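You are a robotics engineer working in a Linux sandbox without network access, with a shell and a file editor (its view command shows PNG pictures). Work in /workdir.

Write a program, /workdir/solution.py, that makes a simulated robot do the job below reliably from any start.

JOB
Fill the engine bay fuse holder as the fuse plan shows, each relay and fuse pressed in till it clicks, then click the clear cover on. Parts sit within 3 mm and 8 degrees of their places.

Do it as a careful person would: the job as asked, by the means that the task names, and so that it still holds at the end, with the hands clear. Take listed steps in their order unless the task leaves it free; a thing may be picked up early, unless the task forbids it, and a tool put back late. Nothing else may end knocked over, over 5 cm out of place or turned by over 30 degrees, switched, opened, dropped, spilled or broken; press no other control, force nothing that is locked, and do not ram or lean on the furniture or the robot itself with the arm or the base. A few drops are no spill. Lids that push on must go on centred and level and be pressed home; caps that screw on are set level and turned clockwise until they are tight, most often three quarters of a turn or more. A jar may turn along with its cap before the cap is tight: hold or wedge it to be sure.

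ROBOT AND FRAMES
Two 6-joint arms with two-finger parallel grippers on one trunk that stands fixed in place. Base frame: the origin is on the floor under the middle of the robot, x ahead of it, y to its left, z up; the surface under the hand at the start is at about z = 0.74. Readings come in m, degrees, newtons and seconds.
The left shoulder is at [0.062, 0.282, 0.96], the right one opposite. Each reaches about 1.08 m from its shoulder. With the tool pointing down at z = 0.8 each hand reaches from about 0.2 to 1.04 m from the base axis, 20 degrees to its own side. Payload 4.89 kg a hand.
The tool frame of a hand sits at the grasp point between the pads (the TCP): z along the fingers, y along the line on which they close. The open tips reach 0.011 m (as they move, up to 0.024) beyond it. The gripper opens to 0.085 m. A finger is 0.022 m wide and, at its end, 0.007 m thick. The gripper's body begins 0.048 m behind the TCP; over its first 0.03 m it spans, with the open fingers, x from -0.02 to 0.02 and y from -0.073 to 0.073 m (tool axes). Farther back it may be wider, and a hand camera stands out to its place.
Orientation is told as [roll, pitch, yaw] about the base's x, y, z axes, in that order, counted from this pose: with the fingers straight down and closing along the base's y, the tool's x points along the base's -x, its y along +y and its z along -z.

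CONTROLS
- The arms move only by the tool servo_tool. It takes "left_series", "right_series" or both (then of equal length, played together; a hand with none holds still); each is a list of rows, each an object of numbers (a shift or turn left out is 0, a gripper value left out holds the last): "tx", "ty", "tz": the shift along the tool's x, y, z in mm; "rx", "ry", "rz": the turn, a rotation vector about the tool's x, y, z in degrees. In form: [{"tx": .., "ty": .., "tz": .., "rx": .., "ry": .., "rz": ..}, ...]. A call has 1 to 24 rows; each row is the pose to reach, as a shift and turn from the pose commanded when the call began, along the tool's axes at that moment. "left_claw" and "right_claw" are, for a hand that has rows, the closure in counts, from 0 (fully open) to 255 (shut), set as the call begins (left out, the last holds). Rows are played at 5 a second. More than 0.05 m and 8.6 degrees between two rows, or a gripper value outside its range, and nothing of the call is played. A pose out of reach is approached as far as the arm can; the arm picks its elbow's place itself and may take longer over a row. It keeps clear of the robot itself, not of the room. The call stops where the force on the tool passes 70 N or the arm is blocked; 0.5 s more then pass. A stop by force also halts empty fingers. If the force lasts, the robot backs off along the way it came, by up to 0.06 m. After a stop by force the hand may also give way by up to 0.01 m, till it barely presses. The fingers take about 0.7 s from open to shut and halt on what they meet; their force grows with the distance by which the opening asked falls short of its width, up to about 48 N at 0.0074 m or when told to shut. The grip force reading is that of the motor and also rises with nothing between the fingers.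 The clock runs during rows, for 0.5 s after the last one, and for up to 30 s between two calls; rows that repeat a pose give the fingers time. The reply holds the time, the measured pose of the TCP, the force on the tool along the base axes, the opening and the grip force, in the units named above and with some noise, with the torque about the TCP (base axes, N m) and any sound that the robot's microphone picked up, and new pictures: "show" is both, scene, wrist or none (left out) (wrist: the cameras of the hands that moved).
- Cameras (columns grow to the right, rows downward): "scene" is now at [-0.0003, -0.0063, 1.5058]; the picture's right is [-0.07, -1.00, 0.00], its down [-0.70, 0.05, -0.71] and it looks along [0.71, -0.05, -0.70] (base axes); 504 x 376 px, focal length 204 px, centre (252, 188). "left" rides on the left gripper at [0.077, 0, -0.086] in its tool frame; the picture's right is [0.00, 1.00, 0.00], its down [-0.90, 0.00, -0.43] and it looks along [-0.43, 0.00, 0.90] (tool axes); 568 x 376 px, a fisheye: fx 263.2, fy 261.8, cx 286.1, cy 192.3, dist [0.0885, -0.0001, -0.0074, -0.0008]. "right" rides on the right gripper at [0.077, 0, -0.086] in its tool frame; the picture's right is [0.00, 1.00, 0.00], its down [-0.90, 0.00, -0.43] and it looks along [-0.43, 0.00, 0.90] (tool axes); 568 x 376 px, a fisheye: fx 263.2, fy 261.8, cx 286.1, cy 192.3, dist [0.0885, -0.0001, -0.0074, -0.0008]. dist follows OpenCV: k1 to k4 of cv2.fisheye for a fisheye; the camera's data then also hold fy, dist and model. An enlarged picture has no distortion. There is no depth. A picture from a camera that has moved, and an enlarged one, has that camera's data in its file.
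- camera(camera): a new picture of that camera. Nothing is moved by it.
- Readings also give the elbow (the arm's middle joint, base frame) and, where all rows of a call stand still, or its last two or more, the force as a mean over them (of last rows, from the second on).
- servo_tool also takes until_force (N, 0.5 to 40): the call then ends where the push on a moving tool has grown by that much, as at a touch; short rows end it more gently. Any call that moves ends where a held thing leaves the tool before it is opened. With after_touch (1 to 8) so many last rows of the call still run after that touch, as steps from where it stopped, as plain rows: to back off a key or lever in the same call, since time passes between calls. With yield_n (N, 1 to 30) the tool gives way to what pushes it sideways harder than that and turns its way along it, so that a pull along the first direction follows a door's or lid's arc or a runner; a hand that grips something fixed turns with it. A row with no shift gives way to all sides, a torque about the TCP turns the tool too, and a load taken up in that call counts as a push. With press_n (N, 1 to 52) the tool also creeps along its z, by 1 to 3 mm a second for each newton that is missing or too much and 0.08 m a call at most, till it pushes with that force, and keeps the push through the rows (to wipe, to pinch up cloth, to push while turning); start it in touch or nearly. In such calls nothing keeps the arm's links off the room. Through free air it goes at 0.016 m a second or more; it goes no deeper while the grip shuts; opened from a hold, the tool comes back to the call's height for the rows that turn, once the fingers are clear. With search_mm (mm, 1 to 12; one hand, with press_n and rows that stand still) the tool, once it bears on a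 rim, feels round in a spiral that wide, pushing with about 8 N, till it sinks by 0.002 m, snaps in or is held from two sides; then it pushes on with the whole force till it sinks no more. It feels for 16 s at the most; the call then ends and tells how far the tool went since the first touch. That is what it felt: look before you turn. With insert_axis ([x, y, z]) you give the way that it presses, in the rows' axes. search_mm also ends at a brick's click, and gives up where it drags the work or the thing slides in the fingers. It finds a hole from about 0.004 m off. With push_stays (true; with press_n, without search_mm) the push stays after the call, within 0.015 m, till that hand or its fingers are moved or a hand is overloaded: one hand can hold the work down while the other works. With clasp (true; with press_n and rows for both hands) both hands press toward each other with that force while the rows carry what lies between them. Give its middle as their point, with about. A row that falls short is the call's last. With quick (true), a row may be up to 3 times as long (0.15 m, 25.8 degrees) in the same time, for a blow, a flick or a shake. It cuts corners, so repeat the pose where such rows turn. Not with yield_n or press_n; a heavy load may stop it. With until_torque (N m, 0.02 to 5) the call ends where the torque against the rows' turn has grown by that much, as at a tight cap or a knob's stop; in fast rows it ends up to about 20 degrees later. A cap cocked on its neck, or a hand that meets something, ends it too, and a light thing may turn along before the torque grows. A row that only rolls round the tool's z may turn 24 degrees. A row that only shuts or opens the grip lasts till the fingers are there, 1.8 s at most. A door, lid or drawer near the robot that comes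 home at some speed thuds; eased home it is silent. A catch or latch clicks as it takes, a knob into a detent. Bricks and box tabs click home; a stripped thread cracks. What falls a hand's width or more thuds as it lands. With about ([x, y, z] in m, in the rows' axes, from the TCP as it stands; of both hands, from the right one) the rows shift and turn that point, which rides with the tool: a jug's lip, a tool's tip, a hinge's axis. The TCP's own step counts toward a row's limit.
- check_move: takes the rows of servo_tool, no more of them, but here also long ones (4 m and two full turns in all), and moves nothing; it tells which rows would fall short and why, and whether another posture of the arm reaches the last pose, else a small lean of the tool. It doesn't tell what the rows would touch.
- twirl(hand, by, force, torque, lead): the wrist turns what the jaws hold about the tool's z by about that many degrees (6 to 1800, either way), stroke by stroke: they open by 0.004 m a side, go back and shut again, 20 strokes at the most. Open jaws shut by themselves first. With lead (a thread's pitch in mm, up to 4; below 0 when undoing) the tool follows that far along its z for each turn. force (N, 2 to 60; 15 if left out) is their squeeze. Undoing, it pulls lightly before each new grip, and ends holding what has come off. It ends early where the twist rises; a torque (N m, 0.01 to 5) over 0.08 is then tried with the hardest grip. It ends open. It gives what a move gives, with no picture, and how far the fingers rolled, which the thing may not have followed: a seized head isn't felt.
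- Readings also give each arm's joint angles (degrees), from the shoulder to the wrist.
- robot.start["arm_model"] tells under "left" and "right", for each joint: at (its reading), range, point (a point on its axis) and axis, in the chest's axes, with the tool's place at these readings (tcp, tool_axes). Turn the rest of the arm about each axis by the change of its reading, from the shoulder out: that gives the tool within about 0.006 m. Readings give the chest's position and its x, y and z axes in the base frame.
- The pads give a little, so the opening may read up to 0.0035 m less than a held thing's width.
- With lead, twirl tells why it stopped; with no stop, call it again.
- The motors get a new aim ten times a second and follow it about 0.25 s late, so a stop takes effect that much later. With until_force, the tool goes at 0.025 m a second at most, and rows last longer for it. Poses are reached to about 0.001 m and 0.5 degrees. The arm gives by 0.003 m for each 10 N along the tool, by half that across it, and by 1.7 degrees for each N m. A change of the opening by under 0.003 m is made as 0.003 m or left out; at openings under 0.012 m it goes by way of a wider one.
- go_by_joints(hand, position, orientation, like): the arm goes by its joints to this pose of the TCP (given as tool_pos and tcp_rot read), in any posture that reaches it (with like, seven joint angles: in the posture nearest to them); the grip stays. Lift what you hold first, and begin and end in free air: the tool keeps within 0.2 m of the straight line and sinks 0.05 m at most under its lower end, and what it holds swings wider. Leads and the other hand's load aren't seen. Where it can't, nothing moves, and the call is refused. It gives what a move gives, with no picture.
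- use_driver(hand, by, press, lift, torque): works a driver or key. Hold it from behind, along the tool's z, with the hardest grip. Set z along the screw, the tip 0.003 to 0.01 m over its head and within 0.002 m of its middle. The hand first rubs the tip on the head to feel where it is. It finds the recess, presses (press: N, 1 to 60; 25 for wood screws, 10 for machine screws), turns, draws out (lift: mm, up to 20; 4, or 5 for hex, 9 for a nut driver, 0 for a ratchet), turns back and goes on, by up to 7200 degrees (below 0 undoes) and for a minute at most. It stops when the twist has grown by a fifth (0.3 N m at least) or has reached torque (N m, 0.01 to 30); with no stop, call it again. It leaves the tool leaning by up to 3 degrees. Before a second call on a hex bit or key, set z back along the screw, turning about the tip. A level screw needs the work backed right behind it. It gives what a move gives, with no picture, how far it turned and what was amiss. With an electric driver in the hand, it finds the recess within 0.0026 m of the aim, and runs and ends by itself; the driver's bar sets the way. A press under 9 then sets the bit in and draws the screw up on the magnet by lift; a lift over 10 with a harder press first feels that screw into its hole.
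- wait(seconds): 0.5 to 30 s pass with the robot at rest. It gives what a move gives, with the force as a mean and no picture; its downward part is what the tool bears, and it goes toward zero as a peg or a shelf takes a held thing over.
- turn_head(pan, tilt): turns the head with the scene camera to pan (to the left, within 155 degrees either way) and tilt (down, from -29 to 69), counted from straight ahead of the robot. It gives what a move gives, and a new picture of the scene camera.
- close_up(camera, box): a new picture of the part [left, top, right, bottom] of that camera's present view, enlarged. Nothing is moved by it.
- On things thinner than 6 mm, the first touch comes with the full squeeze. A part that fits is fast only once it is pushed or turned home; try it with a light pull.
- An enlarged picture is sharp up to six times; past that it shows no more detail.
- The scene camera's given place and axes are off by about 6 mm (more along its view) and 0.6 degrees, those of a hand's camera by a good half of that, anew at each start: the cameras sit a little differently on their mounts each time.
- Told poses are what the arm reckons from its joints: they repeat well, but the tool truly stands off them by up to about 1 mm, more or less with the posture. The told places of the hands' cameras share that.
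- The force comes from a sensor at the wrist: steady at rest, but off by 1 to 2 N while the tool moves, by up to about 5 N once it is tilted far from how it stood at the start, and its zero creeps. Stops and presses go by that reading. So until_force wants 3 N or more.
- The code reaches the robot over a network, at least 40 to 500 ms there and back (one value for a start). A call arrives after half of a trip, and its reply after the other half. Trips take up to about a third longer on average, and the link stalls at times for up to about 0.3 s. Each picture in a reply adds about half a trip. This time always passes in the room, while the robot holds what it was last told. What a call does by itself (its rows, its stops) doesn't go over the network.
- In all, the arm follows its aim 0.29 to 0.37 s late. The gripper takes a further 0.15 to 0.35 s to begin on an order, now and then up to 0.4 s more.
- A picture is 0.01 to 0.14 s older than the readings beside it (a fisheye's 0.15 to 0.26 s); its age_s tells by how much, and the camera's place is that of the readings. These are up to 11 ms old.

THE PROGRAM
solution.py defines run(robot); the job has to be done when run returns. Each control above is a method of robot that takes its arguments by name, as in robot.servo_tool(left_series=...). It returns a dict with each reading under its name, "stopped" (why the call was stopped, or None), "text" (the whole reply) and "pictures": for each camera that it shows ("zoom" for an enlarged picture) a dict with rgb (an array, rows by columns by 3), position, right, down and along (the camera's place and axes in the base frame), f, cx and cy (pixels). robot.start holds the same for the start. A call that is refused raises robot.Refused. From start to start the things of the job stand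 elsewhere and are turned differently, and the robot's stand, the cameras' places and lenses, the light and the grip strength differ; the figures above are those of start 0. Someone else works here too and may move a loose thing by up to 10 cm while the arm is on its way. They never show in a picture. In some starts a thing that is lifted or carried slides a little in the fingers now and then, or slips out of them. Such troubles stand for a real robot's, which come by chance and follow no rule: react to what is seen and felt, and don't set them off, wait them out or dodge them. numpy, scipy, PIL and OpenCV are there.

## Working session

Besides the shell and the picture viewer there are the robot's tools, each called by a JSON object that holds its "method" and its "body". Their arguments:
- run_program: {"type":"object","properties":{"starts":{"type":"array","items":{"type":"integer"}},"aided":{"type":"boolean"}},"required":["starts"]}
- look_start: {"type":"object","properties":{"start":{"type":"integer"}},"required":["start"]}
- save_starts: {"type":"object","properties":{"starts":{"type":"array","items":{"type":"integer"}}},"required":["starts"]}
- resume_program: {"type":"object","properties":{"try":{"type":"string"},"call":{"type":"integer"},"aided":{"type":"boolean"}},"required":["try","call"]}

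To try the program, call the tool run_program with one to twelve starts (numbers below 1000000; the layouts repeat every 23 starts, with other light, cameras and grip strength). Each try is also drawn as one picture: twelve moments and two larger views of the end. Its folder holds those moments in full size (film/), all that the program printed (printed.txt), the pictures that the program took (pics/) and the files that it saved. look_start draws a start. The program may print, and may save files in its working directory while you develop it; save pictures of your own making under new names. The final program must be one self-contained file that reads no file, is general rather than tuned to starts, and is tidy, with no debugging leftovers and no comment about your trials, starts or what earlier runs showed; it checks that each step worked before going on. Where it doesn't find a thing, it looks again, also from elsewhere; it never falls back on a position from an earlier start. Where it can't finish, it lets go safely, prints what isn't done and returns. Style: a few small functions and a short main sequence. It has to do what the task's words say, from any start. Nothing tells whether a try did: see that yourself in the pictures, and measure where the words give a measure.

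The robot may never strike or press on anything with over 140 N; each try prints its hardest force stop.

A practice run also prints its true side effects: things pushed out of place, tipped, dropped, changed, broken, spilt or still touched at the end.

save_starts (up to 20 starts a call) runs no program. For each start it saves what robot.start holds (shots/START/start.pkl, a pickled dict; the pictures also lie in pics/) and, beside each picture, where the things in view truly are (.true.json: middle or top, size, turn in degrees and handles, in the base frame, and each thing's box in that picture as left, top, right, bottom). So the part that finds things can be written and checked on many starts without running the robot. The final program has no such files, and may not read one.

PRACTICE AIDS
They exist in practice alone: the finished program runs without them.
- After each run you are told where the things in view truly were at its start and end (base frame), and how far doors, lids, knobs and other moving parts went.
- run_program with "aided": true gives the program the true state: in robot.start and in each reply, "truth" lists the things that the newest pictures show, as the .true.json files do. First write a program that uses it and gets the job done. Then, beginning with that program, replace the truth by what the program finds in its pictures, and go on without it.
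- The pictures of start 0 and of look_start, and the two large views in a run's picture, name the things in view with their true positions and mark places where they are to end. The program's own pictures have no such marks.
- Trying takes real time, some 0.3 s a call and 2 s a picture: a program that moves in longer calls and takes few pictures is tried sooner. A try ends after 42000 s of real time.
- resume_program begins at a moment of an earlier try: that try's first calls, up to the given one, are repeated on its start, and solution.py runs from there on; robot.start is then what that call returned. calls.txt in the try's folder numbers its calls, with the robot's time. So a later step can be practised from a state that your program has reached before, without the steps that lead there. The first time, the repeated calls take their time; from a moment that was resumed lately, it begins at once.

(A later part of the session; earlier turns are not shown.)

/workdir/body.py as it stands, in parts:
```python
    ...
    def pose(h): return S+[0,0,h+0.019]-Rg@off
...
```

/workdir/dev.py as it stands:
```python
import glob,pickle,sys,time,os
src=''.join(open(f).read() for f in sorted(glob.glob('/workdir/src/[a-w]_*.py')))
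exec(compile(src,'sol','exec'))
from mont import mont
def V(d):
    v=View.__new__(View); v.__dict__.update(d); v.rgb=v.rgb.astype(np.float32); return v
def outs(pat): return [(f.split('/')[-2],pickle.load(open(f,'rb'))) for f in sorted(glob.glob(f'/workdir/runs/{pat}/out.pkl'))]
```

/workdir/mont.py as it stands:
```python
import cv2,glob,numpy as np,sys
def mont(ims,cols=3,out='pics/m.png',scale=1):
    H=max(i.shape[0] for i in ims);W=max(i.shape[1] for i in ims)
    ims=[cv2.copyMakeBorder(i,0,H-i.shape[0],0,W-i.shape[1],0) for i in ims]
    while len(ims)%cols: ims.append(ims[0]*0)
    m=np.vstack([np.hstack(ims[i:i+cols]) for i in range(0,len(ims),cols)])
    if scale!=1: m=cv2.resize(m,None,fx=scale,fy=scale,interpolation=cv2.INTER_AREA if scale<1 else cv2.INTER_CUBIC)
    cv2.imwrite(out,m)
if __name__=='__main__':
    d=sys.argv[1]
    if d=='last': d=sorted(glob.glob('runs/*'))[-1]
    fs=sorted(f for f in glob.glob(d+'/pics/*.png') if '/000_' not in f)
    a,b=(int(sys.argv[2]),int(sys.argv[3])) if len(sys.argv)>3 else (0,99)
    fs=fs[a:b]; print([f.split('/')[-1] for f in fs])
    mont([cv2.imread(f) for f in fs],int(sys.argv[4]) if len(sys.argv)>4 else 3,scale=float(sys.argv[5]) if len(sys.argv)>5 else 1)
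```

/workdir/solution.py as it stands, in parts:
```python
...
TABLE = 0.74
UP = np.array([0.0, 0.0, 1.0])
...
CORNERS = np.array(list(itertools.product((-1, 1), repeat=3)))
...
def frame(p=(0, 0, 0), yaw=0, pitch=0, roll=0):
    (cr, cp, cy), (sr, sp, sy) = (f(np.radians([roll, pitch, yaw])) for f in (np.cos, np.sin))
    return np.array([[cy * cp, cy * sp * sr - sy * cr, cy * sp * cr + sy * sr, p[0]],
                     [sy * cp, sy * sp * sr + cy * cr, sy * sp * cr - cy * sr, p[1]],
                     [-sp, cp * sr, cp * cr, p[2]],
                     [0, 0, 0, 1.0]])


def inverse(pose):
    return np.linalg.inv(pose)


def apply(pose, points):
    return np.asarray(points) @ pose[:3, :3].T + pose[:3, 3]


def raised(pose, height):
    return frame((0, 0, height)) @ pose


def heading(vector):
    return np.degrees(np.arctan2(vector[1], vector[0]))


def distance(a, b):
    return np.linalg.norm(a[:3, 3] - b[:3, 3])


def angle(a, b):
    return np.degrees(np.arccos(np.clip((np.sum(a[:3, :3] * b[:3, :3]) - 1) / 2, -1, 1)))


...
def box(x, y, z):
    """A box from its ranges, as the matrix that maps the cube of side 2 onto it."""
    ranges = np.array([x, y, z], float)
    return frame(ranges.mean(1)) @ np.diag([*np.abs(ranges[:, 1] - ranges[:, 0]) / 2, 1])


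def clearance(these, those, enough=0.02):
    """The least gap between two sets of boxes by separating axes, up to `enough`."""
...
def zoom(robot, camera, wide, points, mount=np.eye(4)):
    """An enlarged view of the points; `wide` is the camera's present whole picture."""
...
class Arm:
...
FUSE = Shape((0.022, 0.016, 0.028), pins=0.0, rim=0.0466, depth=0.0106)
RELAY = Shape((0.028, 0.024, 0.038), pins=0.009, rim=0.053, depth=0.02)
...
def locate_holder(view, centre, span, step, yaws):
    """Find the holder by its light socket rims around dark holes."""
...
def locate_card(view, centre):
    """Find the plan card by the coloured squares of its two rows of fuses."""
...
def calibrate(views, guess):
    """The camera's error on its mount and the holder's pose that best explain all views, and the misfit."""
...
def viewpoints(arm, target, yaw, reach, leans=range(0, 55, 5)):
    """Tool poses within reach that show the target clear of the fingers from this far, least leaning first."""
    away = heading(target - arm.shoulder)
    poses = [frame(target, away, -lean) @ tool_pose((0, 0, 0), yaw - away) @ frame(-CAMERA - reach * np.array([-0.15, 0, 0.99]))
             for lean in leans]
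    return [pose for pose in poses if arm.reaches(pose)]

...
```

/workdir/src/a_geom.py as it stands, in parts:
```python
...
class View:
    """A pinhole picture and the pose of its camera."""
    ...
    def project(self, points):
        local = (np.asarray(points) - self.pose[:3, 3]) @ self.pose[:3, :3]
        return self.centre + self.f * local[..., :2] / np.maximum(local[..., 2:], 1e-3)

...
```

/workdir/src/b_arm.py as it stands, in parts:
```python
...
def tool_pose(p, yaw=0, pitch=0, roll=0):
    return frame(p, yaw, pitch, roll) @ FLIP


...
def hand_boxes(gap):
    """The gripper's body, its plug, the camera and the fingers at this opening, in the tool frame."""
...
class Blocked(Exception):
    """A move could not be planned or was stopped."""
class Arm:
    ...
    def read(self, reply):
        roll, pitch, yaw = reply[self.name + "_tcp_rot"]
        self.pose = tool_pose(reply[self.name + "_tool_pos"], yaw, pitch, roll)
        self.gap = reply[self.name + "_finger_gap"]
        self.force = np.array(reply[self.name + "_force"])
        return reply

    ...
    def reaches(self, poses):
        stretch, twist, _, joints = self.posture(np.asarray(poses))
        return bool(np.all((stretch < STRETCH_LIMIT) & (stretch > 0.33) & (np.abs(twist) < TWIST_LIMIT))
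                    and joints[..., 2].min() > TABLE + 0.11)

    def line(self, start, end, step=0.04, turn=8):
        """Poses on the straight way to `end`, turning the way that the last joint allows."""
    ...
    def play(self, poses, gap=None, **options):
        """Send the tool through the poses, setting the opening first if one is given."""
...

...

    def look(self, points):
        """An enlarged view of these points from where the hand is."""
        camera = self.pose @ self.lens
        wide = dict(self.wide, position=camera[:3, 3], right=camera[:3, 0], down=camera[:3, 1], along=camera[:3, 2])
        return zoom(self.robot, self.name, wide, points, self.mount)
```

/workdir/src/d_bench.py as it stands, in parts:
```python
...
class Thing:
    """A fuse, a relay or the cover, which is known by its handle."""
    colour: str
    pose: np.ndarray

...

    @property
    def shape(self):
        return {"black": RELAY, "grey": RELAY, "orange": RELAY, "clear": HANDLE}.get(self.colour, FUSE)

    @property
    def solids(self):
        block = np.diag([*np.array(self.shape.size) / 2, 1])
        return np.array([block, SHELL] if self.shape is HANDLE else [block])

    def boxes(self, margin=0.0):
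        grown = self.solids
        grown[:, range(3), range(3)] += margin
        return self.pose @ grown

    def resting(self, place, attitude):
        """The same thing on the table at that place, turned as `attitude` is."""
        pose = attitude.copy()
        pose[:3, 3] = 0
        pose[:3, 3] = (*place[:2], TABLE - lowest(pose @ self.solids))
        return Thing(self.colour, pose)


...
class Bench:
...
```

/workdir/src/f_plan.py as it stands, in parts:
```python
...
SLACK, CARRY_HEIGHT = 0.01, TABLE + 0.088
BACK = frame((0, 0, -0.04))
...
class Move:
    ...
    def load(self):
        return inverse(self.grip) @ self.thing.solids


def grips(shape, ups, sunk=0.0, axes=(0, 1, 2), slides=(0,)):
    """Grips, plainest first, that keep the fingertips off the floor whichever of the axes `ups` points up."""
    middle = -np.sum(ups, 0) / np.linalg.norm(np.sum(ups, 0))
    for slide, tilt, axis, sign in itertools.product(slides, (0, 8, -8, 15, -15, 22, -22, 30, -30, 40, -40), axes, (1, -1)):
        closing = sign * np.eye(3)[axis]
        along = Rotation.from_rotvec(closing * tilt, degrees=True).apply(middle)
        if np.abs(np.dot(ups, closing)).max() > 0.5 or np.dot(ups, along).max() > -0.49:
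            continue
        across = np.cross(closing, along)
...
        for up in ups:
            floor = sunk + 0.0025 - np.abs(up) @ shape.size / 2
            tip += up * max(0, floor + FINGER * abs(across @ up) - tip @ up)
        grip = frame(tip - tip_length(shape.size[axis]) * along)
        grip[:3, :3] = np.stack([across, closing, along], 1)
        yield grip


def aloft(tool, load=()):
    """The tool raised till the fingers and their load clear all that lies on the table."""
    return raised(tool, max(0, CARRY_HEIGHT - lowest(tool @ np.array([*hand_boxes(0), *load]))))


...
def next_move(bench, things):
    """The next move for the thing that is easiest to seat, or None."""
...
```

```bash
cd /workdir && python - <<'E'
s=open('src/f_plan.py').read()
s=s.replace(" or np.dot(ups, along).max() > -0.49 or (axis == 2 and shape.pins):"," or np.dot(ups, along).max() > -0.49:")
s=s.replace("tip = UP * shape.pins / 2 + 0.002 * along + slide * across","tip = UP * (axis != 2) * shape.pins / 2 + 0.002 * along + slide * across")
open('src/f_plan.py','w').write(s)
E
cat > src/g_work.py <<'E'


# ---------------------------------------------------------------- moving things

def travel(bench, arm, goal, gap=None, load=(), but=None):
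    """Go over everything to a pose, by way of the free front of the table where the straight way is barred."""
    start, end = aloft(arm.aim, load), aloft(goal, load)
    front = [frame((bench.holder[0, 3] - 0.16 - pose[0, 3], 0, 0.03)) @ pose for pose in (start, end)]
    upright = [tool_pose(pose[:3, 3], heading(pose[:3, 1]) - 90) for pose in front]
    solids, obstacles = np.array([*hand_boxes(gap or arm.gap), *load]), bench.obstacles(but)
    for way in ([], front, upright):
        stops = [start, *way, end]
        path = [pose for a, b in zip(stops, stops[1:]) for pose in arm.line(a, b)]
        if arm.reaches(path) and clearance(np.array(path)[:, None] @ solids, obstacles) > 0.003:
            break
    else:
        raise Blocked("no free way")
    arm.go(arm.line(arm.aim, start, 0.02) + [start] + path + [end] + arm.line(end, goal, 0.02) + [goal] * 2, gap)
    if distance(arm.pose, goal) > 0.001 or angle(arm.pose, goal) > 0.6:
        arm.aim = arm.pose
        arm.go([goal] * 3)


def park(bench, arm):
    home = tool_pose((0.45, arm.side * 0.55, 1.02))
    if distance(arm.pose, home) > 0.02:
        travel(bench, arm, home)


def use(bench, arm):
    for other in bench.arms:
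        if other is not arm:
            park(bench, other)


def lower(arm, goal):
    """Go gently toward a pose, and tell whether something was touched on the way."""
    return bool(arm.play(arm.line(arm.aim, goal, 0.0015) + [goal], until_force=5)["stopped"])


def press(arm, forces, **options):
    """Push straight down, harder and harder, and tell whether it clicked."""
    for force in forces:
        down = (arm.aim[:3, :3].T @ -UP).tolist()
        if "snap" in arm.play([arm.aim] * 6, press_n=force, insert_axis=down, **options)["text"]:
            return True
    return False


def let_go(arm, gap):
    arm.play([arm.aim] * 2, gap)
    arm.play(arm.line(arm.aim, arm.aim @ BACK, 0.012))


def pick(bench, move):
    """Look once more from close by and grip the thing; False if it lies otherwise than was planned for."""
    arm, thing = move.arm, move.thing
    planned = thing.pose
    travel(bench, arm, planned @ move.grip @ BACK, move.width + SLACK)
    inspect(bench, arm, thing)
    if distance(thing.pose, planned) > 0.004 or angle(thing.pose, planned) > 8:
        return False
    tool = thing.pose @ move.grip
    way = arm.line(arm.aim, tool @ frame((0, 0, -0.035)), 0.005) + arm.line(tool @ frame((0, 0, -0.035)), tool, 0.005)
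    if arm.play(way + [tool], until_force=7)["stopped"]:
        raise Blocked(f"the fingers met something at the {thing}")
    offset = inverse(thing.pose) @ arm.pose
    move.grip = move.grip @ frame((inverse(move.grip) @ offset)[:3, 3] * [1, 0, 1])
    arm.play([tool] * 2, gap=0)
    check_hold(move)
    return True


def check_hold(move):
    if abs(move.arm.gap - move.width) > 0.0038:
        raise Blocked(f"the {move.thing} is not in the fingers")


def carry(bench, move, height):
    travel(bench, move.arm, raised(move.goal @ move.grip, height), load=move.load, but=move.thing)
    check_hold(move)


def set_down(bench, move):
    carry(bench, move, 0.008)
    lower(move.arm, raised(move.goal @ move.grip, -0.002))
    move.thing.pose = move.goal
    let_go(move.arm, move.width + SLACK)


def short_of_home(move):
    return (move.arm.pose @ inverse(move.grip))[2, 3] - move.goal[2, 3]


def insert(bench, move):
    """Put the thing into its seat and press it home, in the fingers or else with the fingertips."""
    arm, depth = move.arm, move.thing.shape.depth
    carry(bench, move, depth + 0.008)
    lower(arm, move.goal @ move.grip)
    note('low', short_of_home(move))
    clicked = press(arm, (14,))
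    note('p14', short_of_home(move), clicked)
    if not clicked and short_of_home(move) > depth - 0.003:
        clicked = press(arm, (14,), search_mm=4)
        note('search', short_of_home(move), clicked)
        if not clicked and short_of_home(move) > depth - 0.003:
            raise Blocked(f"the {move.thing} does not enter its seat")
    clicked = clicked or press(arm, (24, 34, 44))
    note('end', short_of_home(move), clicked)
    let_go(arm, move.width + SLACK)
    bench.loose.remove(move.thing)
    move.thing.pose, bench.seated[move.seat] = move.goal, move.thing
E
python - <<'E'
s=open('/workdir/src/b_arm.py').read()
s=s.replace('''    def look(self, points):''','''    def go(self, poses, gap=None):
        """Play poses that should lie in free air."""
        stopped = self.play(poses, gap)["stopped"]
        if stopped or distance(self.pose, poses[-1]) > 0.02:
            raise Blocked(f"the {self.name} arm was held up: {stopped}")

    def look(self, points):''')
open('/workdir/src/b_arm.py','w').write(s)
s=open('/workdir/src/d_bench.py').read()
s=s.replace('''    @property
    def shape(self):
        return {"black"''','''    def __str__(self):
        return f"{self.colour} " + {FUSE: "fuse", RELAY: "relay", HANDLE: "cover"}[self.shape]

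    @property
    def shape(self):
        return {"black"''')
open('/workdir/src/d_bench.py','w').write(s)
E
cat > src/x_aided.py <<'E'

import pickle
LOG=[]; LAST={}; LINE=[]
def note(*a): LINE.append(' '.join(f'{1000*x:.1f}' if isinstance(x,float) else str(x) for x in a))
class Tap:
    def __init__(s,r): s.r=r; s.start=r.start; s.Refused=r.Refused; s.n=0
    def __getattr__(s,k):
        def f(**kw):
            rep=getattr(s.r,k)(**kw); s.n+=1
            if 'truth' in rep and rep.get('pictures'): LAST['truth']=rep['truth']
            LAST['rep']=rep
            return rep
        return f
def keep(tag,view,arm=None,**kw):
    d=dict(vars(view)); d['rgb']=cv2.imencode('.png',view.rgb.astype(np.uint8))[1]
    LOG.append(dict(tag=tag,view=d,truth=LAST.get('truth'),arm=arm and arm.name,tool=arm and arm.pose,gap=arm and arm.gap,**kw))
def things_of(truth):
    out=[]
    for o in truth:
        if 'relay' in o['name'] or 'cartridge' in o['name']:
            out.append(Thing(o['name'].split()[0],frame(o['centre'],o['yaw'],0,o.get('tilt',0))))
    return out
def inspect(bench,arm,thing):
    v=arm.look(apply(thing.boxes(0.022)[0],CORNERS))
    keep('inspect',v,arm,colour=thing.colour,pose=thing.pose)
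    c=[t for t in things_of(LAST['truth']) if t.colour==thing.colour]
    if not c: raise Blocked('not seen')
    t=min(c,key=lambda t:distance(t.pose,thing.pose))
    note('seen',distance(t.pose,thing.pose),round(angle(t.pose,thing.pose)))
    thing.pose=t.pose
def survey(bench):
    bench.loose=[]
    for a in bench.arms:
        use(bench,a)
        for x,y in ((0.1,0.14),(0.1,0.44),(-0.14,0.44),(-0.14,0.14)):
            t=apply(bench.holder,[x,a.side*y,0])
            travel(bench,a,viewpoints(a,t,0,0.42)[0])
            keep('survey',a.look(apply(a.pose@a.lens,[(-.55,-.95,1),(.55,.1,1)])),a)
            for t in things_of(LAST['truth']):
                if t.pose[2,3]<0.77 and all(distance(t.pose,u.pose)>0.01 for u in bench.loose): bench.loose.append(t)
    print('survey',len(bench.loose))
def setup(bench):
    robot=bench.robot
    bench.holder=frame((0.87,0,TABLE)); bench.card=frame((1.05,0,TABLE))
    for a in bench.arms: park(bench,a)
    wide=robot.turn_head(pan=0,tilt=36)['pictures']['scene']
    v=zoom(robot,'scene',wide,apply(box((0.75,1.15),(-0.35,0.4),(0.74,0.95)),CORNERS)); keep('scene',v)
    bench.holder,s=locate_holder(v,np.array([0.87,0.03,TABLE]),(0.12,0.3),0.005,np.arange(-12,13,3))
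    bench.card,s2=locate_card(v,bench.holder[:3,3]+[0.18,0,0])
    for a in bench.arms:
        use(bench,a); views=[]
        for yaw,reach,lean in ((0,0.24,15),(90,0.2,0),(-90,0.2,0),(0,0.17,35)):
            travel(bench,a,viewpoints(a,apply(bench.holder,[0,a.side*0.03,0.047]),yaw,reach,range(lean,55,5))[0])
            views.append(a.look(apply(a.pose@a.lens,[(-.5,-.6,1),(.5,.2,1)]))); keep('cal',views[-1],a)
        a.mount,a.holder,e=calibrate(views,bench.holder)
        print(a.name,a.holder[:3,3].round(4),round(heading(a.holder[:,0]),2),round(e*1000,2))
        a.holder[2,3]=TABLE
    bench.holder=a.holder
    bench.wanted='black black grey orange grey orange red green blue yellow pink blue green pink red yellow pink green'.split()
def work(bench):
    setup(bench); survey(bench)
    fails=0
    for i in range(90):
        move=next_move(bench,bench.loose)
        if not move: break
        del LINE[:]
        note(bench.robot.n,move.arm.name[0],move.thing.colour,'I%d'%move.seat if move.seat is not None else 'S' if abs(move.goal[2,2]-move.thing.pose[2,2])<.1 else 'T',round(np.degrees(np.arccos(-(move.thing.pose@move.grip)[2,2]))))
        try:
            use(bench,move.arm)
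            if pick(bench,move):
                (set_down if move.seat is None else insert)(bench,move)
            print(' | '.join(LINE))
        except Blocked as e:
            print(' | '.join(LINE),'BLOCKED',e,LAST['rep']['text'][:200] if 'held up' in str(e) else '')
            fails+=1
            if fails>3: break
            let_go(move.arm,move.width+SLACK); survey(bench)
    print('left over',[(t.colour,t.pose[:2,3].round(3)) for t in bench.loose])
    for a in bench.arms: park(bench,a)
def run(robot):
    try: work(Bench(Tap(robot)))
    finally: pickle.dump(LOG,open('out.pkl','wb'))
E
python t_plan.py | cut -c1-200; cat src/[a-w]_*.py src/x_aided.py > solution.py
```

```text
0 38 3.1 rorT53(0.0) rorI0(0.0) rblT45(0.0) rblI0(0.0) rgrT45(0.0) rgrI0(0.0) lpiT53(0.1) rpiI0(0.0) rorT45(0.0) rorI8(0.0) lgrT53(0.1) lgrI0(0.0) rblT53(0.1) rblI22(0.0) lyeT45(0.1) ryeI0(0.0) lreT45
stuck [('pink', array([1.042, 0.23 ]))]
1 34 2.6 lgrT45(0.0) lgrI15(0.0) rgrT45(0.0) rgrI22(0.0) lblT60(0.1) lblI0(0.0) lblT45(0.1) lblI0(0.0) rorT45(0.1) rorI15(0.0) lyeT60(0.1) lyeI0(0.0) lblT45(0.1) lblI15(0.0) lblT60(0.1) lblI8(0.0) lye
```

{"method": "run_program", "body": {"starts": [0], "aided": true}}

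```text
start 0: the program ran to its end; ended at 1328 s after 521 calls; force stops 0; side effects: fb pump fuse on the floor; picture: runs/012_start0/film.png
truly, at the start (base frame, m): black cube relay middle [0.743, -0.325, 0.752], turned -41.0 degrees; black cube relay middle [0.754, -0.16, 0.752], turned 2.0 degrees; grey cube relay middle [0.671, -0.433, 0.752], turned -88.0 degrees; orange cube relay middle [0.641, -0.027, 0.752], turned -174.0 degrees; grey cube relay middle [0.652, -0.152, 0.752], turned -108.0 degrees; orange cube relay middle [0.768, -0.226, 0.752], turned 41.0 degrees; red cartridge fuse middle [0.784, 0.343, 0.748], turned -170.0 degrees; green cartridge fuse middle [0.935, 0.14, 0.748], turned 133.0 degrees; blue cartridge fuse middle [0.791, 0.213, 0.748], turned 37.0 degrees; yellow cartridge fuse middle [0.738, 0.263, 0.748], turned -13.0 degrees; pink cartridge fuse middle [0.797, 0.073, 0.748], turned 152.0 degrees; blue cartridge fuse middle [0.715, -0.075, 0.748], turned 16.0 degrees; green cartridge fuse middle [0.667, 0.197, 0.748], turned 37.0 degrees; pink cartridge fuse middle [0.67, 0.064, 0.748], turned 8.0 degrees; red cartridge fuse middle [0.68, 0.39, 0.748], turned -120.0 degrees; yellow cartridge fuse middle [0.99, 0.291, 0.748], turned 68.0 degrees
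truly, at the end (base frame, m): black cube relay middle [0.912, -0.015, 0.792], turned -90.0 degrees; black cube relay middle [0.912, 0.021, 0.792], turned -90.0 degrees; grey cube relay middle [0.912, -0.052, 0.792], turned -90.0 degrees; orange cube relay middle [0.912, -0.161, 0.792], turned -90.0 degrees; grey cube relay middle [0.912, -0.124, 0.792], turned -90.0 degrees; orange cube relay middle [0.912, -0.088, 0.792], turned -90.0 degrees; red cartridge fuse middle [0.862, 0.021, 0.79], turned -90.0 degrees; green cartridge fuse middle [0.862, -0.015, 0.79], turned -90.0 degrees; blue cartridge fuse middle [0.862, -0.161, 0.79], turned -90.0 degrees; yellow cartridge fuse middle [0.862, -0.088, 0.79], turned -90.0 degrees; pink cartridge fuse middle [0.32, -0.222, 0.008], turned 171.0 degrees; blue cartridge fuse middle [0.862, -0.052, 0.79], turned -90.0 degrees; green cartridge fuse middle [0.818, 0.021, 0.79], turned -90.0 degrees; pink cartridge fuse middle [0.862, -0.125, 0.79], turned -91.0 degrees; red cartridge fuse middle [0.818, -0.052, 0.79], turned -90.0 degrees; yellow cartridge fuse middle [0.818, -0.088, 0.79], turned -90.0 degrees
2
survey 16
41 r orange T 53 | seen 0.0 0
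50 r orange I5 0 | seen 0.8 0 | low 7.2 | p14 6.2 False | end -0.6 True
63 r blue T 45 | seen 0.0 0
73 r blue I8 0 | seen 0.3 0 | low 7.2 | p14 2.2 True | end 2.2 True
82 r grey T 45 | seen 0.0 0
93 r grey I4 0 | seen 0.3 0 | low 6.5 | p14 5.8 False | end -0.1 True
104 l pink T 53 | seen 0.0 0
116 r pink I10 0 | seen 0.8 0 | low 5.8 | p14 1.3 False | end -0.2 True
129 r orange T 45 | seen 0.0 0
140 r orange I3 8 | seen 1.2 0 | low 7.0 | p14 6.2 False | end -0.1 True
152 l green T 53 | seen 0.0 0
164 l green I12 0 | seen 1.9 0 | low 10.2 | p14 5.3 False | end 0.0 True
174 r black T 53 | seen 0.0 0
188 r black I1 22 | seen 0.7 0 | low 6.4 | p14 5.5 False | end -0.1 True
201 l yellow T 45 | seen 0.0 0
213 r yellow I9 0 | seen 1.0 0 | low 5.8 | p14 0.3 True | end 0.3 True
226 l red T 45 | seen 0.0 0
238 l red I6 0 | seen 0.1 0 | low 7.8 | p14 4.8 False | end 0.1 True
248 l red T 45 | seen 0.0 0
260 l red I14 0 | seen 0.1 0 | low 7.7 | p14 5.1 False | end -0.3 True
271 l black S 0 | seen 0.0 0
281 r black T 45 | seen 1.1 0
294 l black I0 22 | seen 0.3 0 | low 8.9 | p14 6.1 False | end 0.2 True
309 l pink S 0 | seen 0.0 0 BLOCKED the left arm was held up: stopped in row 9 (left hand): the held thing left the tool; the commanded pose is now the measured one time_s: 833.7
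left_tool_pos: [0.7265, -0.025, 0.8577]
left_tcp_rot: [0.3, -0.2, 84.3]
left_force: [0.9, 0.9, 0.8]
left_moment: [-0.12, 0.15, -0.01]
left_finger_gap: 0.0
left_finger_force: 38.4
left_jo
survey 5
339 r pink T 45 | seen 0.0 0
349 r pink I13 0 | seen 1.1 0 BLOCKED the right arm was held up: stopped in row 15 (right hand): the held thing left the tool; the commanded pose is now the measured one time_s: 914.1
left_tool_pos: [0.4497, 0.5497, 1.02]
left_tcp_rot: [-0.1, -0.1, -0.1]
left_force: [0.2, -0.2, 0.8]
left_moment: [0.01, 0.05, 0.0]
left_finger_gap: 0.032
left_finger_force: 0.1
left_join
survey 5
379 l blue S 0 | seen 0.0 0
390 l blue T 45 | seen 0.1 0
400 r blue I11 0 | seen 0.2 0 | low 8.4 | p14 5.3 False | end -0.1 True
414 l green S 8 | seen 0.0 0
427 r green T 37 | seen 2.1 0
440 r green I7 0 | seen 0.8 0 | low 8.1 | p14 5.3 False | end 0.1 True
451 r grey S 0 | seen 0.0 0
461 r grey T 45 | seen 0.5 0
470 r grey I2 15 | seen 0.4 0 | low 6.8 | p14 6.0 False | end 0.0 True
482 l yellow S 8 | seen 0.0 0
494 r yellow T 37 | seen 0.1 0
508 r yellow I15 0 | seen 0.8 0 | low 7.3 | p14 4.1 False | end -0.1 True
left over [('pink', array([ 0.32 , -0.222]))]
```

View /workdir/runs/012_start0/film.png

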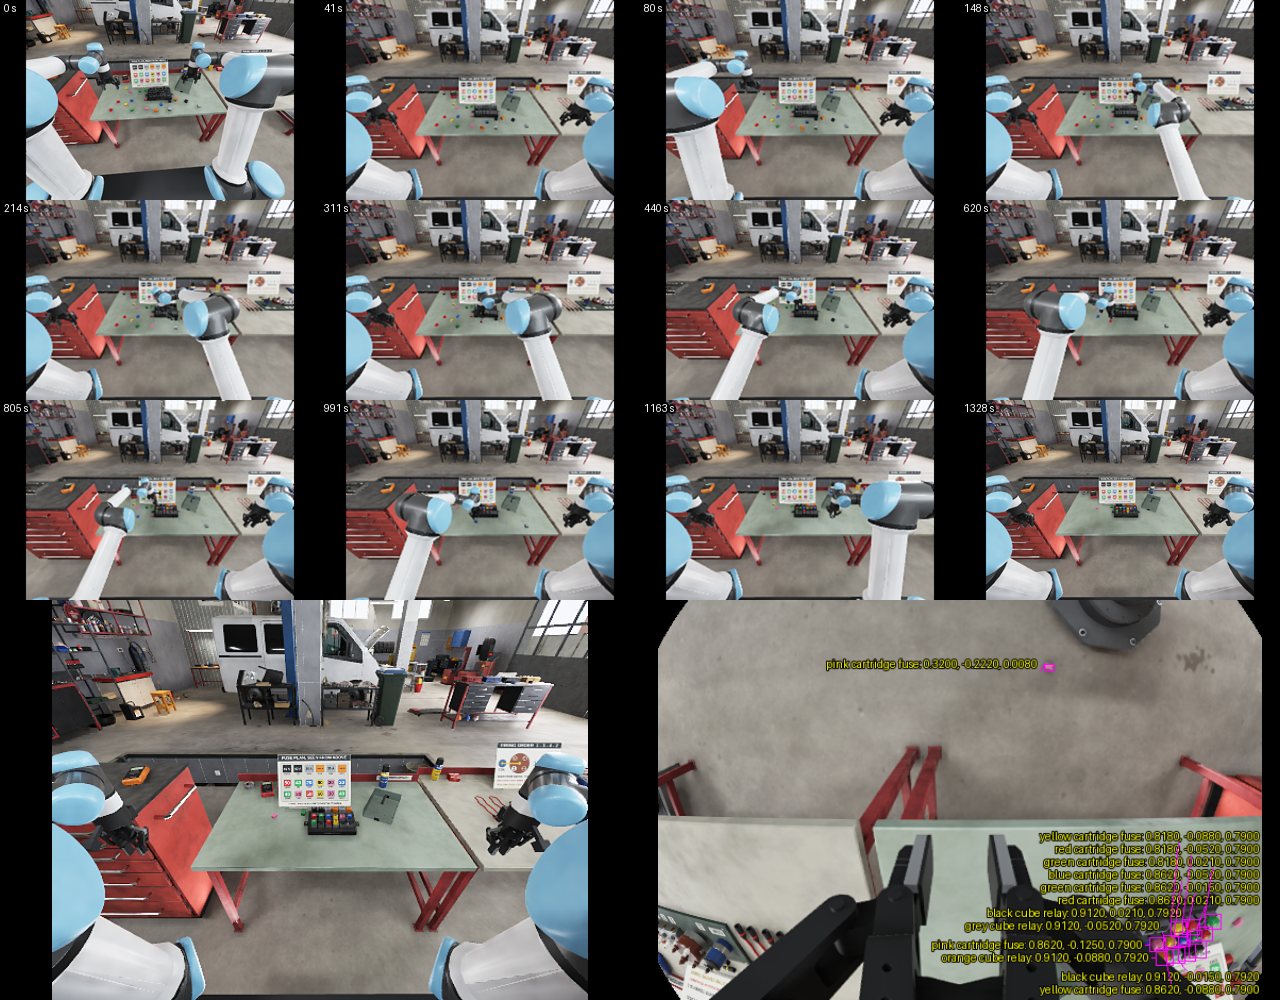

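```bash
cd /workdir && sed -n '305,320p;336,364p' runs/012_start0/calls.txt | tr '\n' ';'; ls runs/012_start0/pics | wc -l; head -5 runs/012_start0/printed.txt; du -sh runs/012_start0; python - <<'E'
import pickle
L=pickle.load(open('runs/012_start0/out.pkl','rb'))
for i,e in enumerate(L):
    if i>=38 and i<62: print(i,e['tag'],e['arm'],e.get('colour'),[(o['name'][:4],o['centre'],o['yaw'],o.get('tilt')) for o in e['truth'] if 'pink' in o['name']], len(e['truth']))
E
```

```text
305 801.3 s servo_tool;306 803.2 s servo_tool;307 805.2 s servo_tool;308 807.5 s servo_tool;309 809.1 s servo_tool;310 815.2 s servo_tool;311 819.9 s servo_tool;312 821.3 s servo_tool;313 821.4 s close_up;314 824.4 s servo_tool;315 825.9 s servo_tool;316 831.5 s servo_tool;317 833.7 s servo_tool;318 835.5 s servo_tool;319 837.0 s servo_tool;320 841.1 s servo_tool;336 871.0 s close_up;337 874.7 s servo_tool;338 876.0 s servo_tool;339 876.1 s close_up;340 882.2 s servo_tool;341 883.1 s servo_tool;342 883.2 s close_up;343 886.0 s servo_tool;344 887.5 s servo_tool;345 893.1 s servo_tool;346 894.0 s servo_tool;347 896.4 s servo_tool;348 898.0 s servo_tool;349 899.5 s servo_tool;350 904.7 s servo_tool;351 906.0 s servo_tool;352 906.1 s close_up;353 909.1 s servo_tool;354 910.6 s servo_tool;355 914.1 s servo_tool;356 915.6 s servo_tool;357 917.2 s servo_tool;358 922.3 s servo_tool;359 927.5 s servo_tool;360 928.8 s servo_tool;361 928.9 s close_up;362 932.3 s servo_tool;363 933.6 s servo_tool;364 933.7 s close_up;150
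left [ 0.8643 -0.0705  0.7416] 0.05 0.32
right [ 0.8637 -0.0702  0.7406] -0.12 0.32
survey 16
41 r orange T 53 | seen 0.0 0
50 r orange I5 0 | seen 0.8 0 | low 7.2 | p14 6.2 False | end -0.6 True
56M	runs/012_start0
38 inspect right black [('pink', [0.797, 0.073, 0.748], 152.0, 90), ('pink', [0.862, -0.125, 0.79], -91.0, 0)] 16
39 inspect left black [('pink', [0.797, 0.073, 0.748], 152.0, 90), ('pink', [0.862, -0.125, 0.79], -91.0, 0)] 16
40 inspect left pink [('pink', [0.797, 0.073, 0.748], 152.0, 90), ('pink', [0.862, -0.125, 0.79], -91.0, 0)] 16
41 survey left None [('pink', [0.704, -0.062, 0.748], -31.0, 90), ('pink', [0.862, -0.125, 0.79], -91.0, 0)] 16
42 survey left None [('pink', [0.704, -0.062, 0.748], -31.0, 90), ('pink', [0.862, -0.125, 0.79], -91.0, 0)] 16
43 survey left None [('pink', [0.704, -0.062, 0.748], -31.0, 90), ('pink', [0.862, -0.125, 0.79], -91.0, 0)] 16
44 survey left None [('pink', [0.704, -0.062, 0.748], -31.0, 90), ('pink', [0.862, -0.125, 0.79], -91.0, 0)] 16
45 survey right None [('pink', [0.704, -0.062, 0.748], -31.0, 90), ('pink', [0.862, -0.125, 0.79], -91.0, 0)] 16
46 survey right None [('pink', [0.704, -0.062, 0.748], -31.0, 90), ('pink', [0.862, -0.125, 0.79], -91.0, 0)] 16
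47 survey right None [('pink', [0.704, -0.062, 0.748], -31.0, 90), ('pink', [0.862, -0.125, 0.79], -91.0, 0)] 16
48 survey right None [('pink', [0.704, -0.062, 0.748], -31.0, 90), ('pink', [0.862, -0.125, 0.79], -91.0, 0)] 16
49 inspect right pink [('pink', [0.704, -0.062, 0.748], -31.0, 90), ('pink', [0.862, -0.125, 0.79], -91.0, 0)] 16
50 inspect right pink [('pink', [0.724, -0.071, 0.754], 0.0, 0), ('pink', [0.862, -0.125, 0.79], -91.0, 0)] 16
51 survey left None [('pink', [0.32, -0.222, 0.008], 171.0, 90), ('pink', [0.862, -0.125, 0.79], -91.0, 0)] 16
52 survey left None [('pink', [0.32, -0.222, 0.008], 171.0, 90), ('pink', [0.862, -0.125, 0.79], -91.0, 0)] 16
53 survey left None [('pink', [0.32, -0.222, 0.008], 171.0, 90), ('pink', [0.862, -0.125, 0.79], -91.0, 0)] 16
54 survey left None [('pink', [0.32, -0.222, 0.008], 171.0, 90), ('pink', [0.862, -0.125, 0.79], -91.0, 0)] 16
55 survey right None [('pink', [0.32, -0.222, 0.008], 171.0, 90), ('pink', [0.862, -0.125, 0.79], -91.0, 0)] 16
56 survey right None [('pink', [0.32, -0.222, 0.008], 171.0, 90), ('pink', [0.862, -0.125, 0.79], -91.0, 0)] 16
57 survey right None [('pink', [0.32, -0.222, 0.008], 171.0, 90), ('pink', [0.862, -0.125, 0.79], -91.0, 0)] 16
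58 survey right None [('pink', [0.32, -0.222, 0.008], 171.0, 90), ('pink', [0.862, -0.125, 0.79], -91.0, 0)] 16
59 inspect left blue [('pink', [0.32, -0.222, 0.008], 171.0, 90), ('pink', [0.862, -0.125, 0.79], -91.0, 0)] 16
60 inspect left blue [('pink', [0.32, -0.222, 0.008], 171.0, 90), ('pink', [0.862, -0.125, 0.79], -91.0, 0)] 16
61 inspect right blue [('pink', [0.32, -0.222, 0.008], 171.0, 90), ('pink', [0.862, -0.125, 0.79], -91.0, 0)] 16
```

```bash
cd /workdir && cat > src/y_slip.py <<'E'
def run(robot):
    robot=Tap(robot)
    st=dict(robot.start); st['pictures']={k:robot.camera(camera=k)['pictures'][k] for k in ('left','right')}
    robot.start=st
    arm=Arm(robot,'right'); tool=arm.pose
    def pink():
        robot.close_up(camera='scene',box=[200,150,300,230])
        return [(o['centre'],o['yaw'],o.get('tilt')) for o in LAST['truth'] if 'pink' in o['name'] and abs(o['centre'][1]+0.125)>0.003]
    print(tool[:3,3].round(4),arm.gap,pink())
    r=arm.play([tool]*2,gap=GAP); print(r['time_s'],arm.gap,r['right_finger_force'],pink())
    up=raised(tool,0.075)
    goal=frame((0.818,-0.015,up[2,3]))@frame(yaw=-90)@frame(-tool[:3,3])@tool
    if not arm.reaches(goal): goal=frame((0.818,-0.015,up[2,3]))@frame(yaw=90)@frame(-tool[:3,3])@tool
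    for k in range(4):
        a,b=(up,goal) if k%2==0 else (goal,up)
        r=arm.play(arm.line(arm.aim,a,0.02)+[a]+arm.line(a,b)+[b]*3)
        print(k,r['time_s'],r['stopped'],arm.pose[:3,3].round(3),arm.gap,r['right_finger_force'],pink())
        if r['stopped']: robot.wait(seconds=1); print(pink()); break
GAP=0.013
E
cat src/[a-w]_*.py src/x_aided.py src/y_slip.py > solution.py
```

```text
(no output)
```

{"method": "resume_program", "body": {"try": "012_start0", "call": 353, "aided": true}}

```text
start 0: the program ran to its end; ended at 929 s after 13 calls; force stops 0; side effects: fb pump fuse is still touched; picture: runs/013_start0/film.png
truly, at the start (base frame, m): black cube relay middle [0.743, -0.325, 0.752], turned -41.0 degrees; black cube relay middle [0.754, -0.16, 0.752], turned 2.0 degrees; grey cube relay middle [0.671, -0.433, 0.752], turned -88.0 degrees; orange cube relay middle [0.641, -0.027, 0.752], turned -174.0 degrees; grey cube relay middle [0.652, -0.152, 0.752], turned -108.0 degrees; orange cube relay middle [0.768, -0.226, 0.752], turned 41.0 degrees; red cartridge fuse middle [0.784, 0.343, 0.748], turned -170.0 degrees; green cartridge fuse middle [0.935, 0.14, 0.748], turned 133.0 degrees; blue cartridge fuse middle [0.791, 0.213, 0.748], turned 37.0 degrees; yellow cartridge fuse middle [0.738, 0.263, 0.748], turned -13.0 degrees; pink cartridge fuse middle [0.797, 0.073, 0.748], turned 152.0 degrees; blue cartridge fuse middle [0.715, -0.075, 0.748], turned 16.0 degrees; green cartridge fuse middle [0.667, 0.197, 0.748], turned 37.0 degrees; pink cartridge fuse middle [0.67, 0.064, 0.748], turned 8.0 degrees; red cartridge fuse middle [0.68, 0.39, 0.748], turned -120.0 degrees; yellow cartridge fuse middle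 [0.99, 0.291, 0.748], turned 68.0 degrees
truly, at the end (base frame, m): black cube relay middle [0.912, -0.015, 0.792], turned -90.0 degrees; black cube relay middle [0.912, 0.021, 0.792], turned -90.0 degrees; grey cube relay middle [0.671, -0.433, 0.752], turned -88.0 degrees; orange cube relay middle [0.912, -0.161, 0.792], turned -90.0 degrees; grey cube relay middle [0.912, -0.124, 0.792], turned -90.0 degrees; orange cube relay middle [0.912, -0.088, 0.792], turned -90.0 degrees; red cartridge fuse middle [0.862, 0.021, 0.79], turned -90.0 degrees; green cartridge fuse middle [0.935, 0.14, 0.748], turned 133.0 degrees; blue cartridge fuse middle [0.791, 0.213, 0.748], turned 37.0 degrees; yellow cartridge fuse middle [0.862, -0.088, 0.79], turned -90.0 degrees; pink cartridge fuse middle [0.724, -0.071, 0.826], turned 0.0 degrees; blue cartridge fuse middle [0.862, -0.052, 0.79], turned -90.0 degrees; green cartridge fuse middle [0.818, 0.021, 0.79], turned -90.0 degrees; pink cartridge fuse middle [0.862, -0.125, 0.79], turned -91.0 degrees; red cartridge fuse middle [0.818, -0.052, 0.79], turned -90.0 degrees; yellow cartridge fuse middle [0.99, 0.291, 0.748], turned 68.0 degrees
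[ 0.7236 -0.071   0.7773] 0.0268 [([0.724, -0.071, 0.754], 0.0, 0)]
911.3 0.016 16.9 [([0.724, -0.071, 0.754], 0.0, 0)]
0 916.2 None [ 0.818 -0.015  0.852] 0.016 16.8 [([0.817, -0.015, 0.827], -90.0, 0)]
1 920.5 None [ 0.724 -0.071  0.852] 0.016 17.3 [([0.723, -0.071, 0.826], 0.0, 0)]
2 924.8 None [ 0.818 -0.015  0.852] 0.016 16.7 [([0.818, -0.015, 0.827], -90.0, 0)]
3 929.0 None [ 0.724 -0.071  0.852] 0.016 17.3 [([0.724, -0.071, 0.826], 0.0, 0)]
```

```bash
cd /workdir && sed -i 's/^GAP=.*/GAP=0/' src/y_slip.py && cat src/[a-w]_*.py src/x_aided.py src/y_slip.py > solution.py
```

```text
(no output)
```

{"method": "resume_program", "body": {"try": "012_start0", "call": 353, "aided": true}}

```text
start 0: the program ran to its end; ended at 929 s after 13 calls; force stops 0; side effects: fb pump fuse is still touched; picture: runs/014_start0/film.png
truly, at the start (base frame, m): black cube relay middle [0.743, -0.325, 0.752], turned -41.0 degrees; black cube relay middle [0.754, -0.16, 0.752], turned 2.0 degrees; grey cube relay middle [0.671, -0.433, 0.752], turned -88.0 degrees; orange cube relay middle [0.641, -0.027, 0.752], turned -174.0 degrees; grey cube relay middle [0.652, -0.152, 0.752], turned -108.0 degrees; orange cube relay middle [0.768, -0.226, 0.752], turned 41.0 degrees; red cartridge fuse middle [0.784, 0.343, 0.748], turned -170.0 degrees; green cartridge fuse middle [0.935, 0.14, 0.748], turned 133.0 degrees; blue cartridge fuse middle [0.791, 0.213, 0.748], turned 37.0 degrees; yellow cartridge fuse middle [0.738, 0.263, 0.748], turned -13.0 degrees; pink cartridge fuse middle [0.797, 0.073, 0.748], turned 152.0 degrees; blue cartridge fuse middle [0.715, -0.075, 0.748], turned 16.0 degrees; green cartridge fuse middle [0.667, 0.197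, 0.748], turned 37.0 degrees; pink cartridge fuse middle [0.67, 0.064, 0.748], turned 8.0 degrees; red cartridge fuse middle [0.68, 0.39, 0.748], turned -120.0 degrees; yellow cartridge fuse middle [0.99, 0.291, 0.748], turned 68.0 degrees
truly, at the end (base frame, m): black cube relay middle [0.912, -0.015, 0.792], turned -90.0 degrees; black cube relay middle [0.912, 0.021, 0.792], turned -90.0 degrees; grey cube relay middle [0.671, -0.433, 0.752], turned -88.0 degrees; orange cube relay middle [0.912, -0.161, 0.792], turned -90.0 degrees; grey cube relay middle [0.912, -0.124, 0.792], turned -90.0 degrees; orange cube relay middle [0.912, -0.088, 0.792], turned -90.0 degrees; red cartridge fuse middle [0.862, 0.021, 0.79], turned -90.0 degrees; green cartridge fuse middle [0.935, 0.14, 0.748], turned 133.0 degrees; blue cartridge fuse middle [0.791, 0.213, 0.748], turned 37.0 degrees; yellow cartridge fuse middle [0.862, -0.088, 0.79], turned -90.0 degrees; pink cartridge fuse middle [0.723, -0.071, 0.826], turned 0.0 degrees; blue cartridge fuse middle [0.862, -0.052, 0.79], turned -90.0 degrees; green cartridge fuse middle [0.818, 0.021, 0.79], turned -90.0 degrees; pink cartridge fuse middle [0.862, -0.125, 0.79], turned -91.0 degrees; red cartridge fuse middle [0.818, -0.052, 0.79], turned -90.0 degrees; yellow cartridge fuse middle [0.99, 0.291, 0.748], turned 68.0 degrees
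[ 0.7236 -0.071   0.7773] 0.0268 [([0.724, -0.071, 0.754], 0.0, 0)]
911.3 0.016 48.2 [([0.724, -0.071, 0.754], 0.0, 0)]
0 916.2 None [ 0.818 -0.016  0.852] 0.016 47.8 [([0.817, -0.015, 0.826], -90.0, 0)]
1 920.5 None [ 0.724 -0.071  0.852] 0.016 47.6 [([0.724, -0.071, 0.826], 0.0, 0)]
2 924.7 None [ 0.818 -0.015  0.852] 0.016 48.2 [([0.818, -0.015, 0.826], -90.0, 0)]
3 929.0 None [ 0.724 -0.071  0.852] 0.016 47.9 [([0.723, -0.071, 0.826], 0.0, 0)]
```

```bash
ps aux --sort=-%cpu | head -4 | cut -c1-150
```

```text
USER       PID %CPU %MEM    VSZ   RSS TTY      STAT START   TIME COMMAND
root         1  0.1  0.3  65900 13592 ?        S<Ll 09:20   0:21 /process_api --firecracker-init --addr 0.0.0.0:2024 --max-ws-buffer-size 32768 --bloc
root      2532  0.1  0.0      0     0 ?        I    12:32   0:00 [kdamond.0]
```

```bash
cd /workdir && cat >> dev.py <<'E'
def VV(e):
    v=View.__new__(View); v.__dict__.update(e['view']); v.rgb=cv2.imdecode(e['view']['rgb'],1).astype(np.float32); return v
def things_of(truth):
    return [Thing(o['name'].split()[0],frame(o['centre'],o['yaw'],0,o.get('tilt',0))) for o in truth or [] if 'relay' in o['name'] or 'cartridge' in o['name']]
def bgr(v,g=1): return (255*(np.clip(v.rgb,0,255)/255)**g).astype(np.uint8)[...,::-1].copy()
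def draw(im,v,b,col=(0,255,255)):
    p=v.project(apply(b,CORNERS))
    for i in range(8):
        for j in range(i):
            if np.abs(CORNERS[i]-CORNERS[j]).sum()==2: cv2.line(im,tuple((p[i]*16).astype(int)),tuple((p[j]*16).astype(int)),col,1,cv2.LINE_AA,4)
E
python - <<'E'
from dev import *
L=outs('012*')[0][1]
ins=[e for e in L if e['tag']=='inspect']
print(len(ins),[VV(e).rgb.shape[:2] for e in ins[:4]])
mont([bgr(VV(e)) for e in ins[:30]],6,scale=0.5)
E
```

```text
38 [(568, 568), (568, 568), (568, 568), (568, 568)]
```

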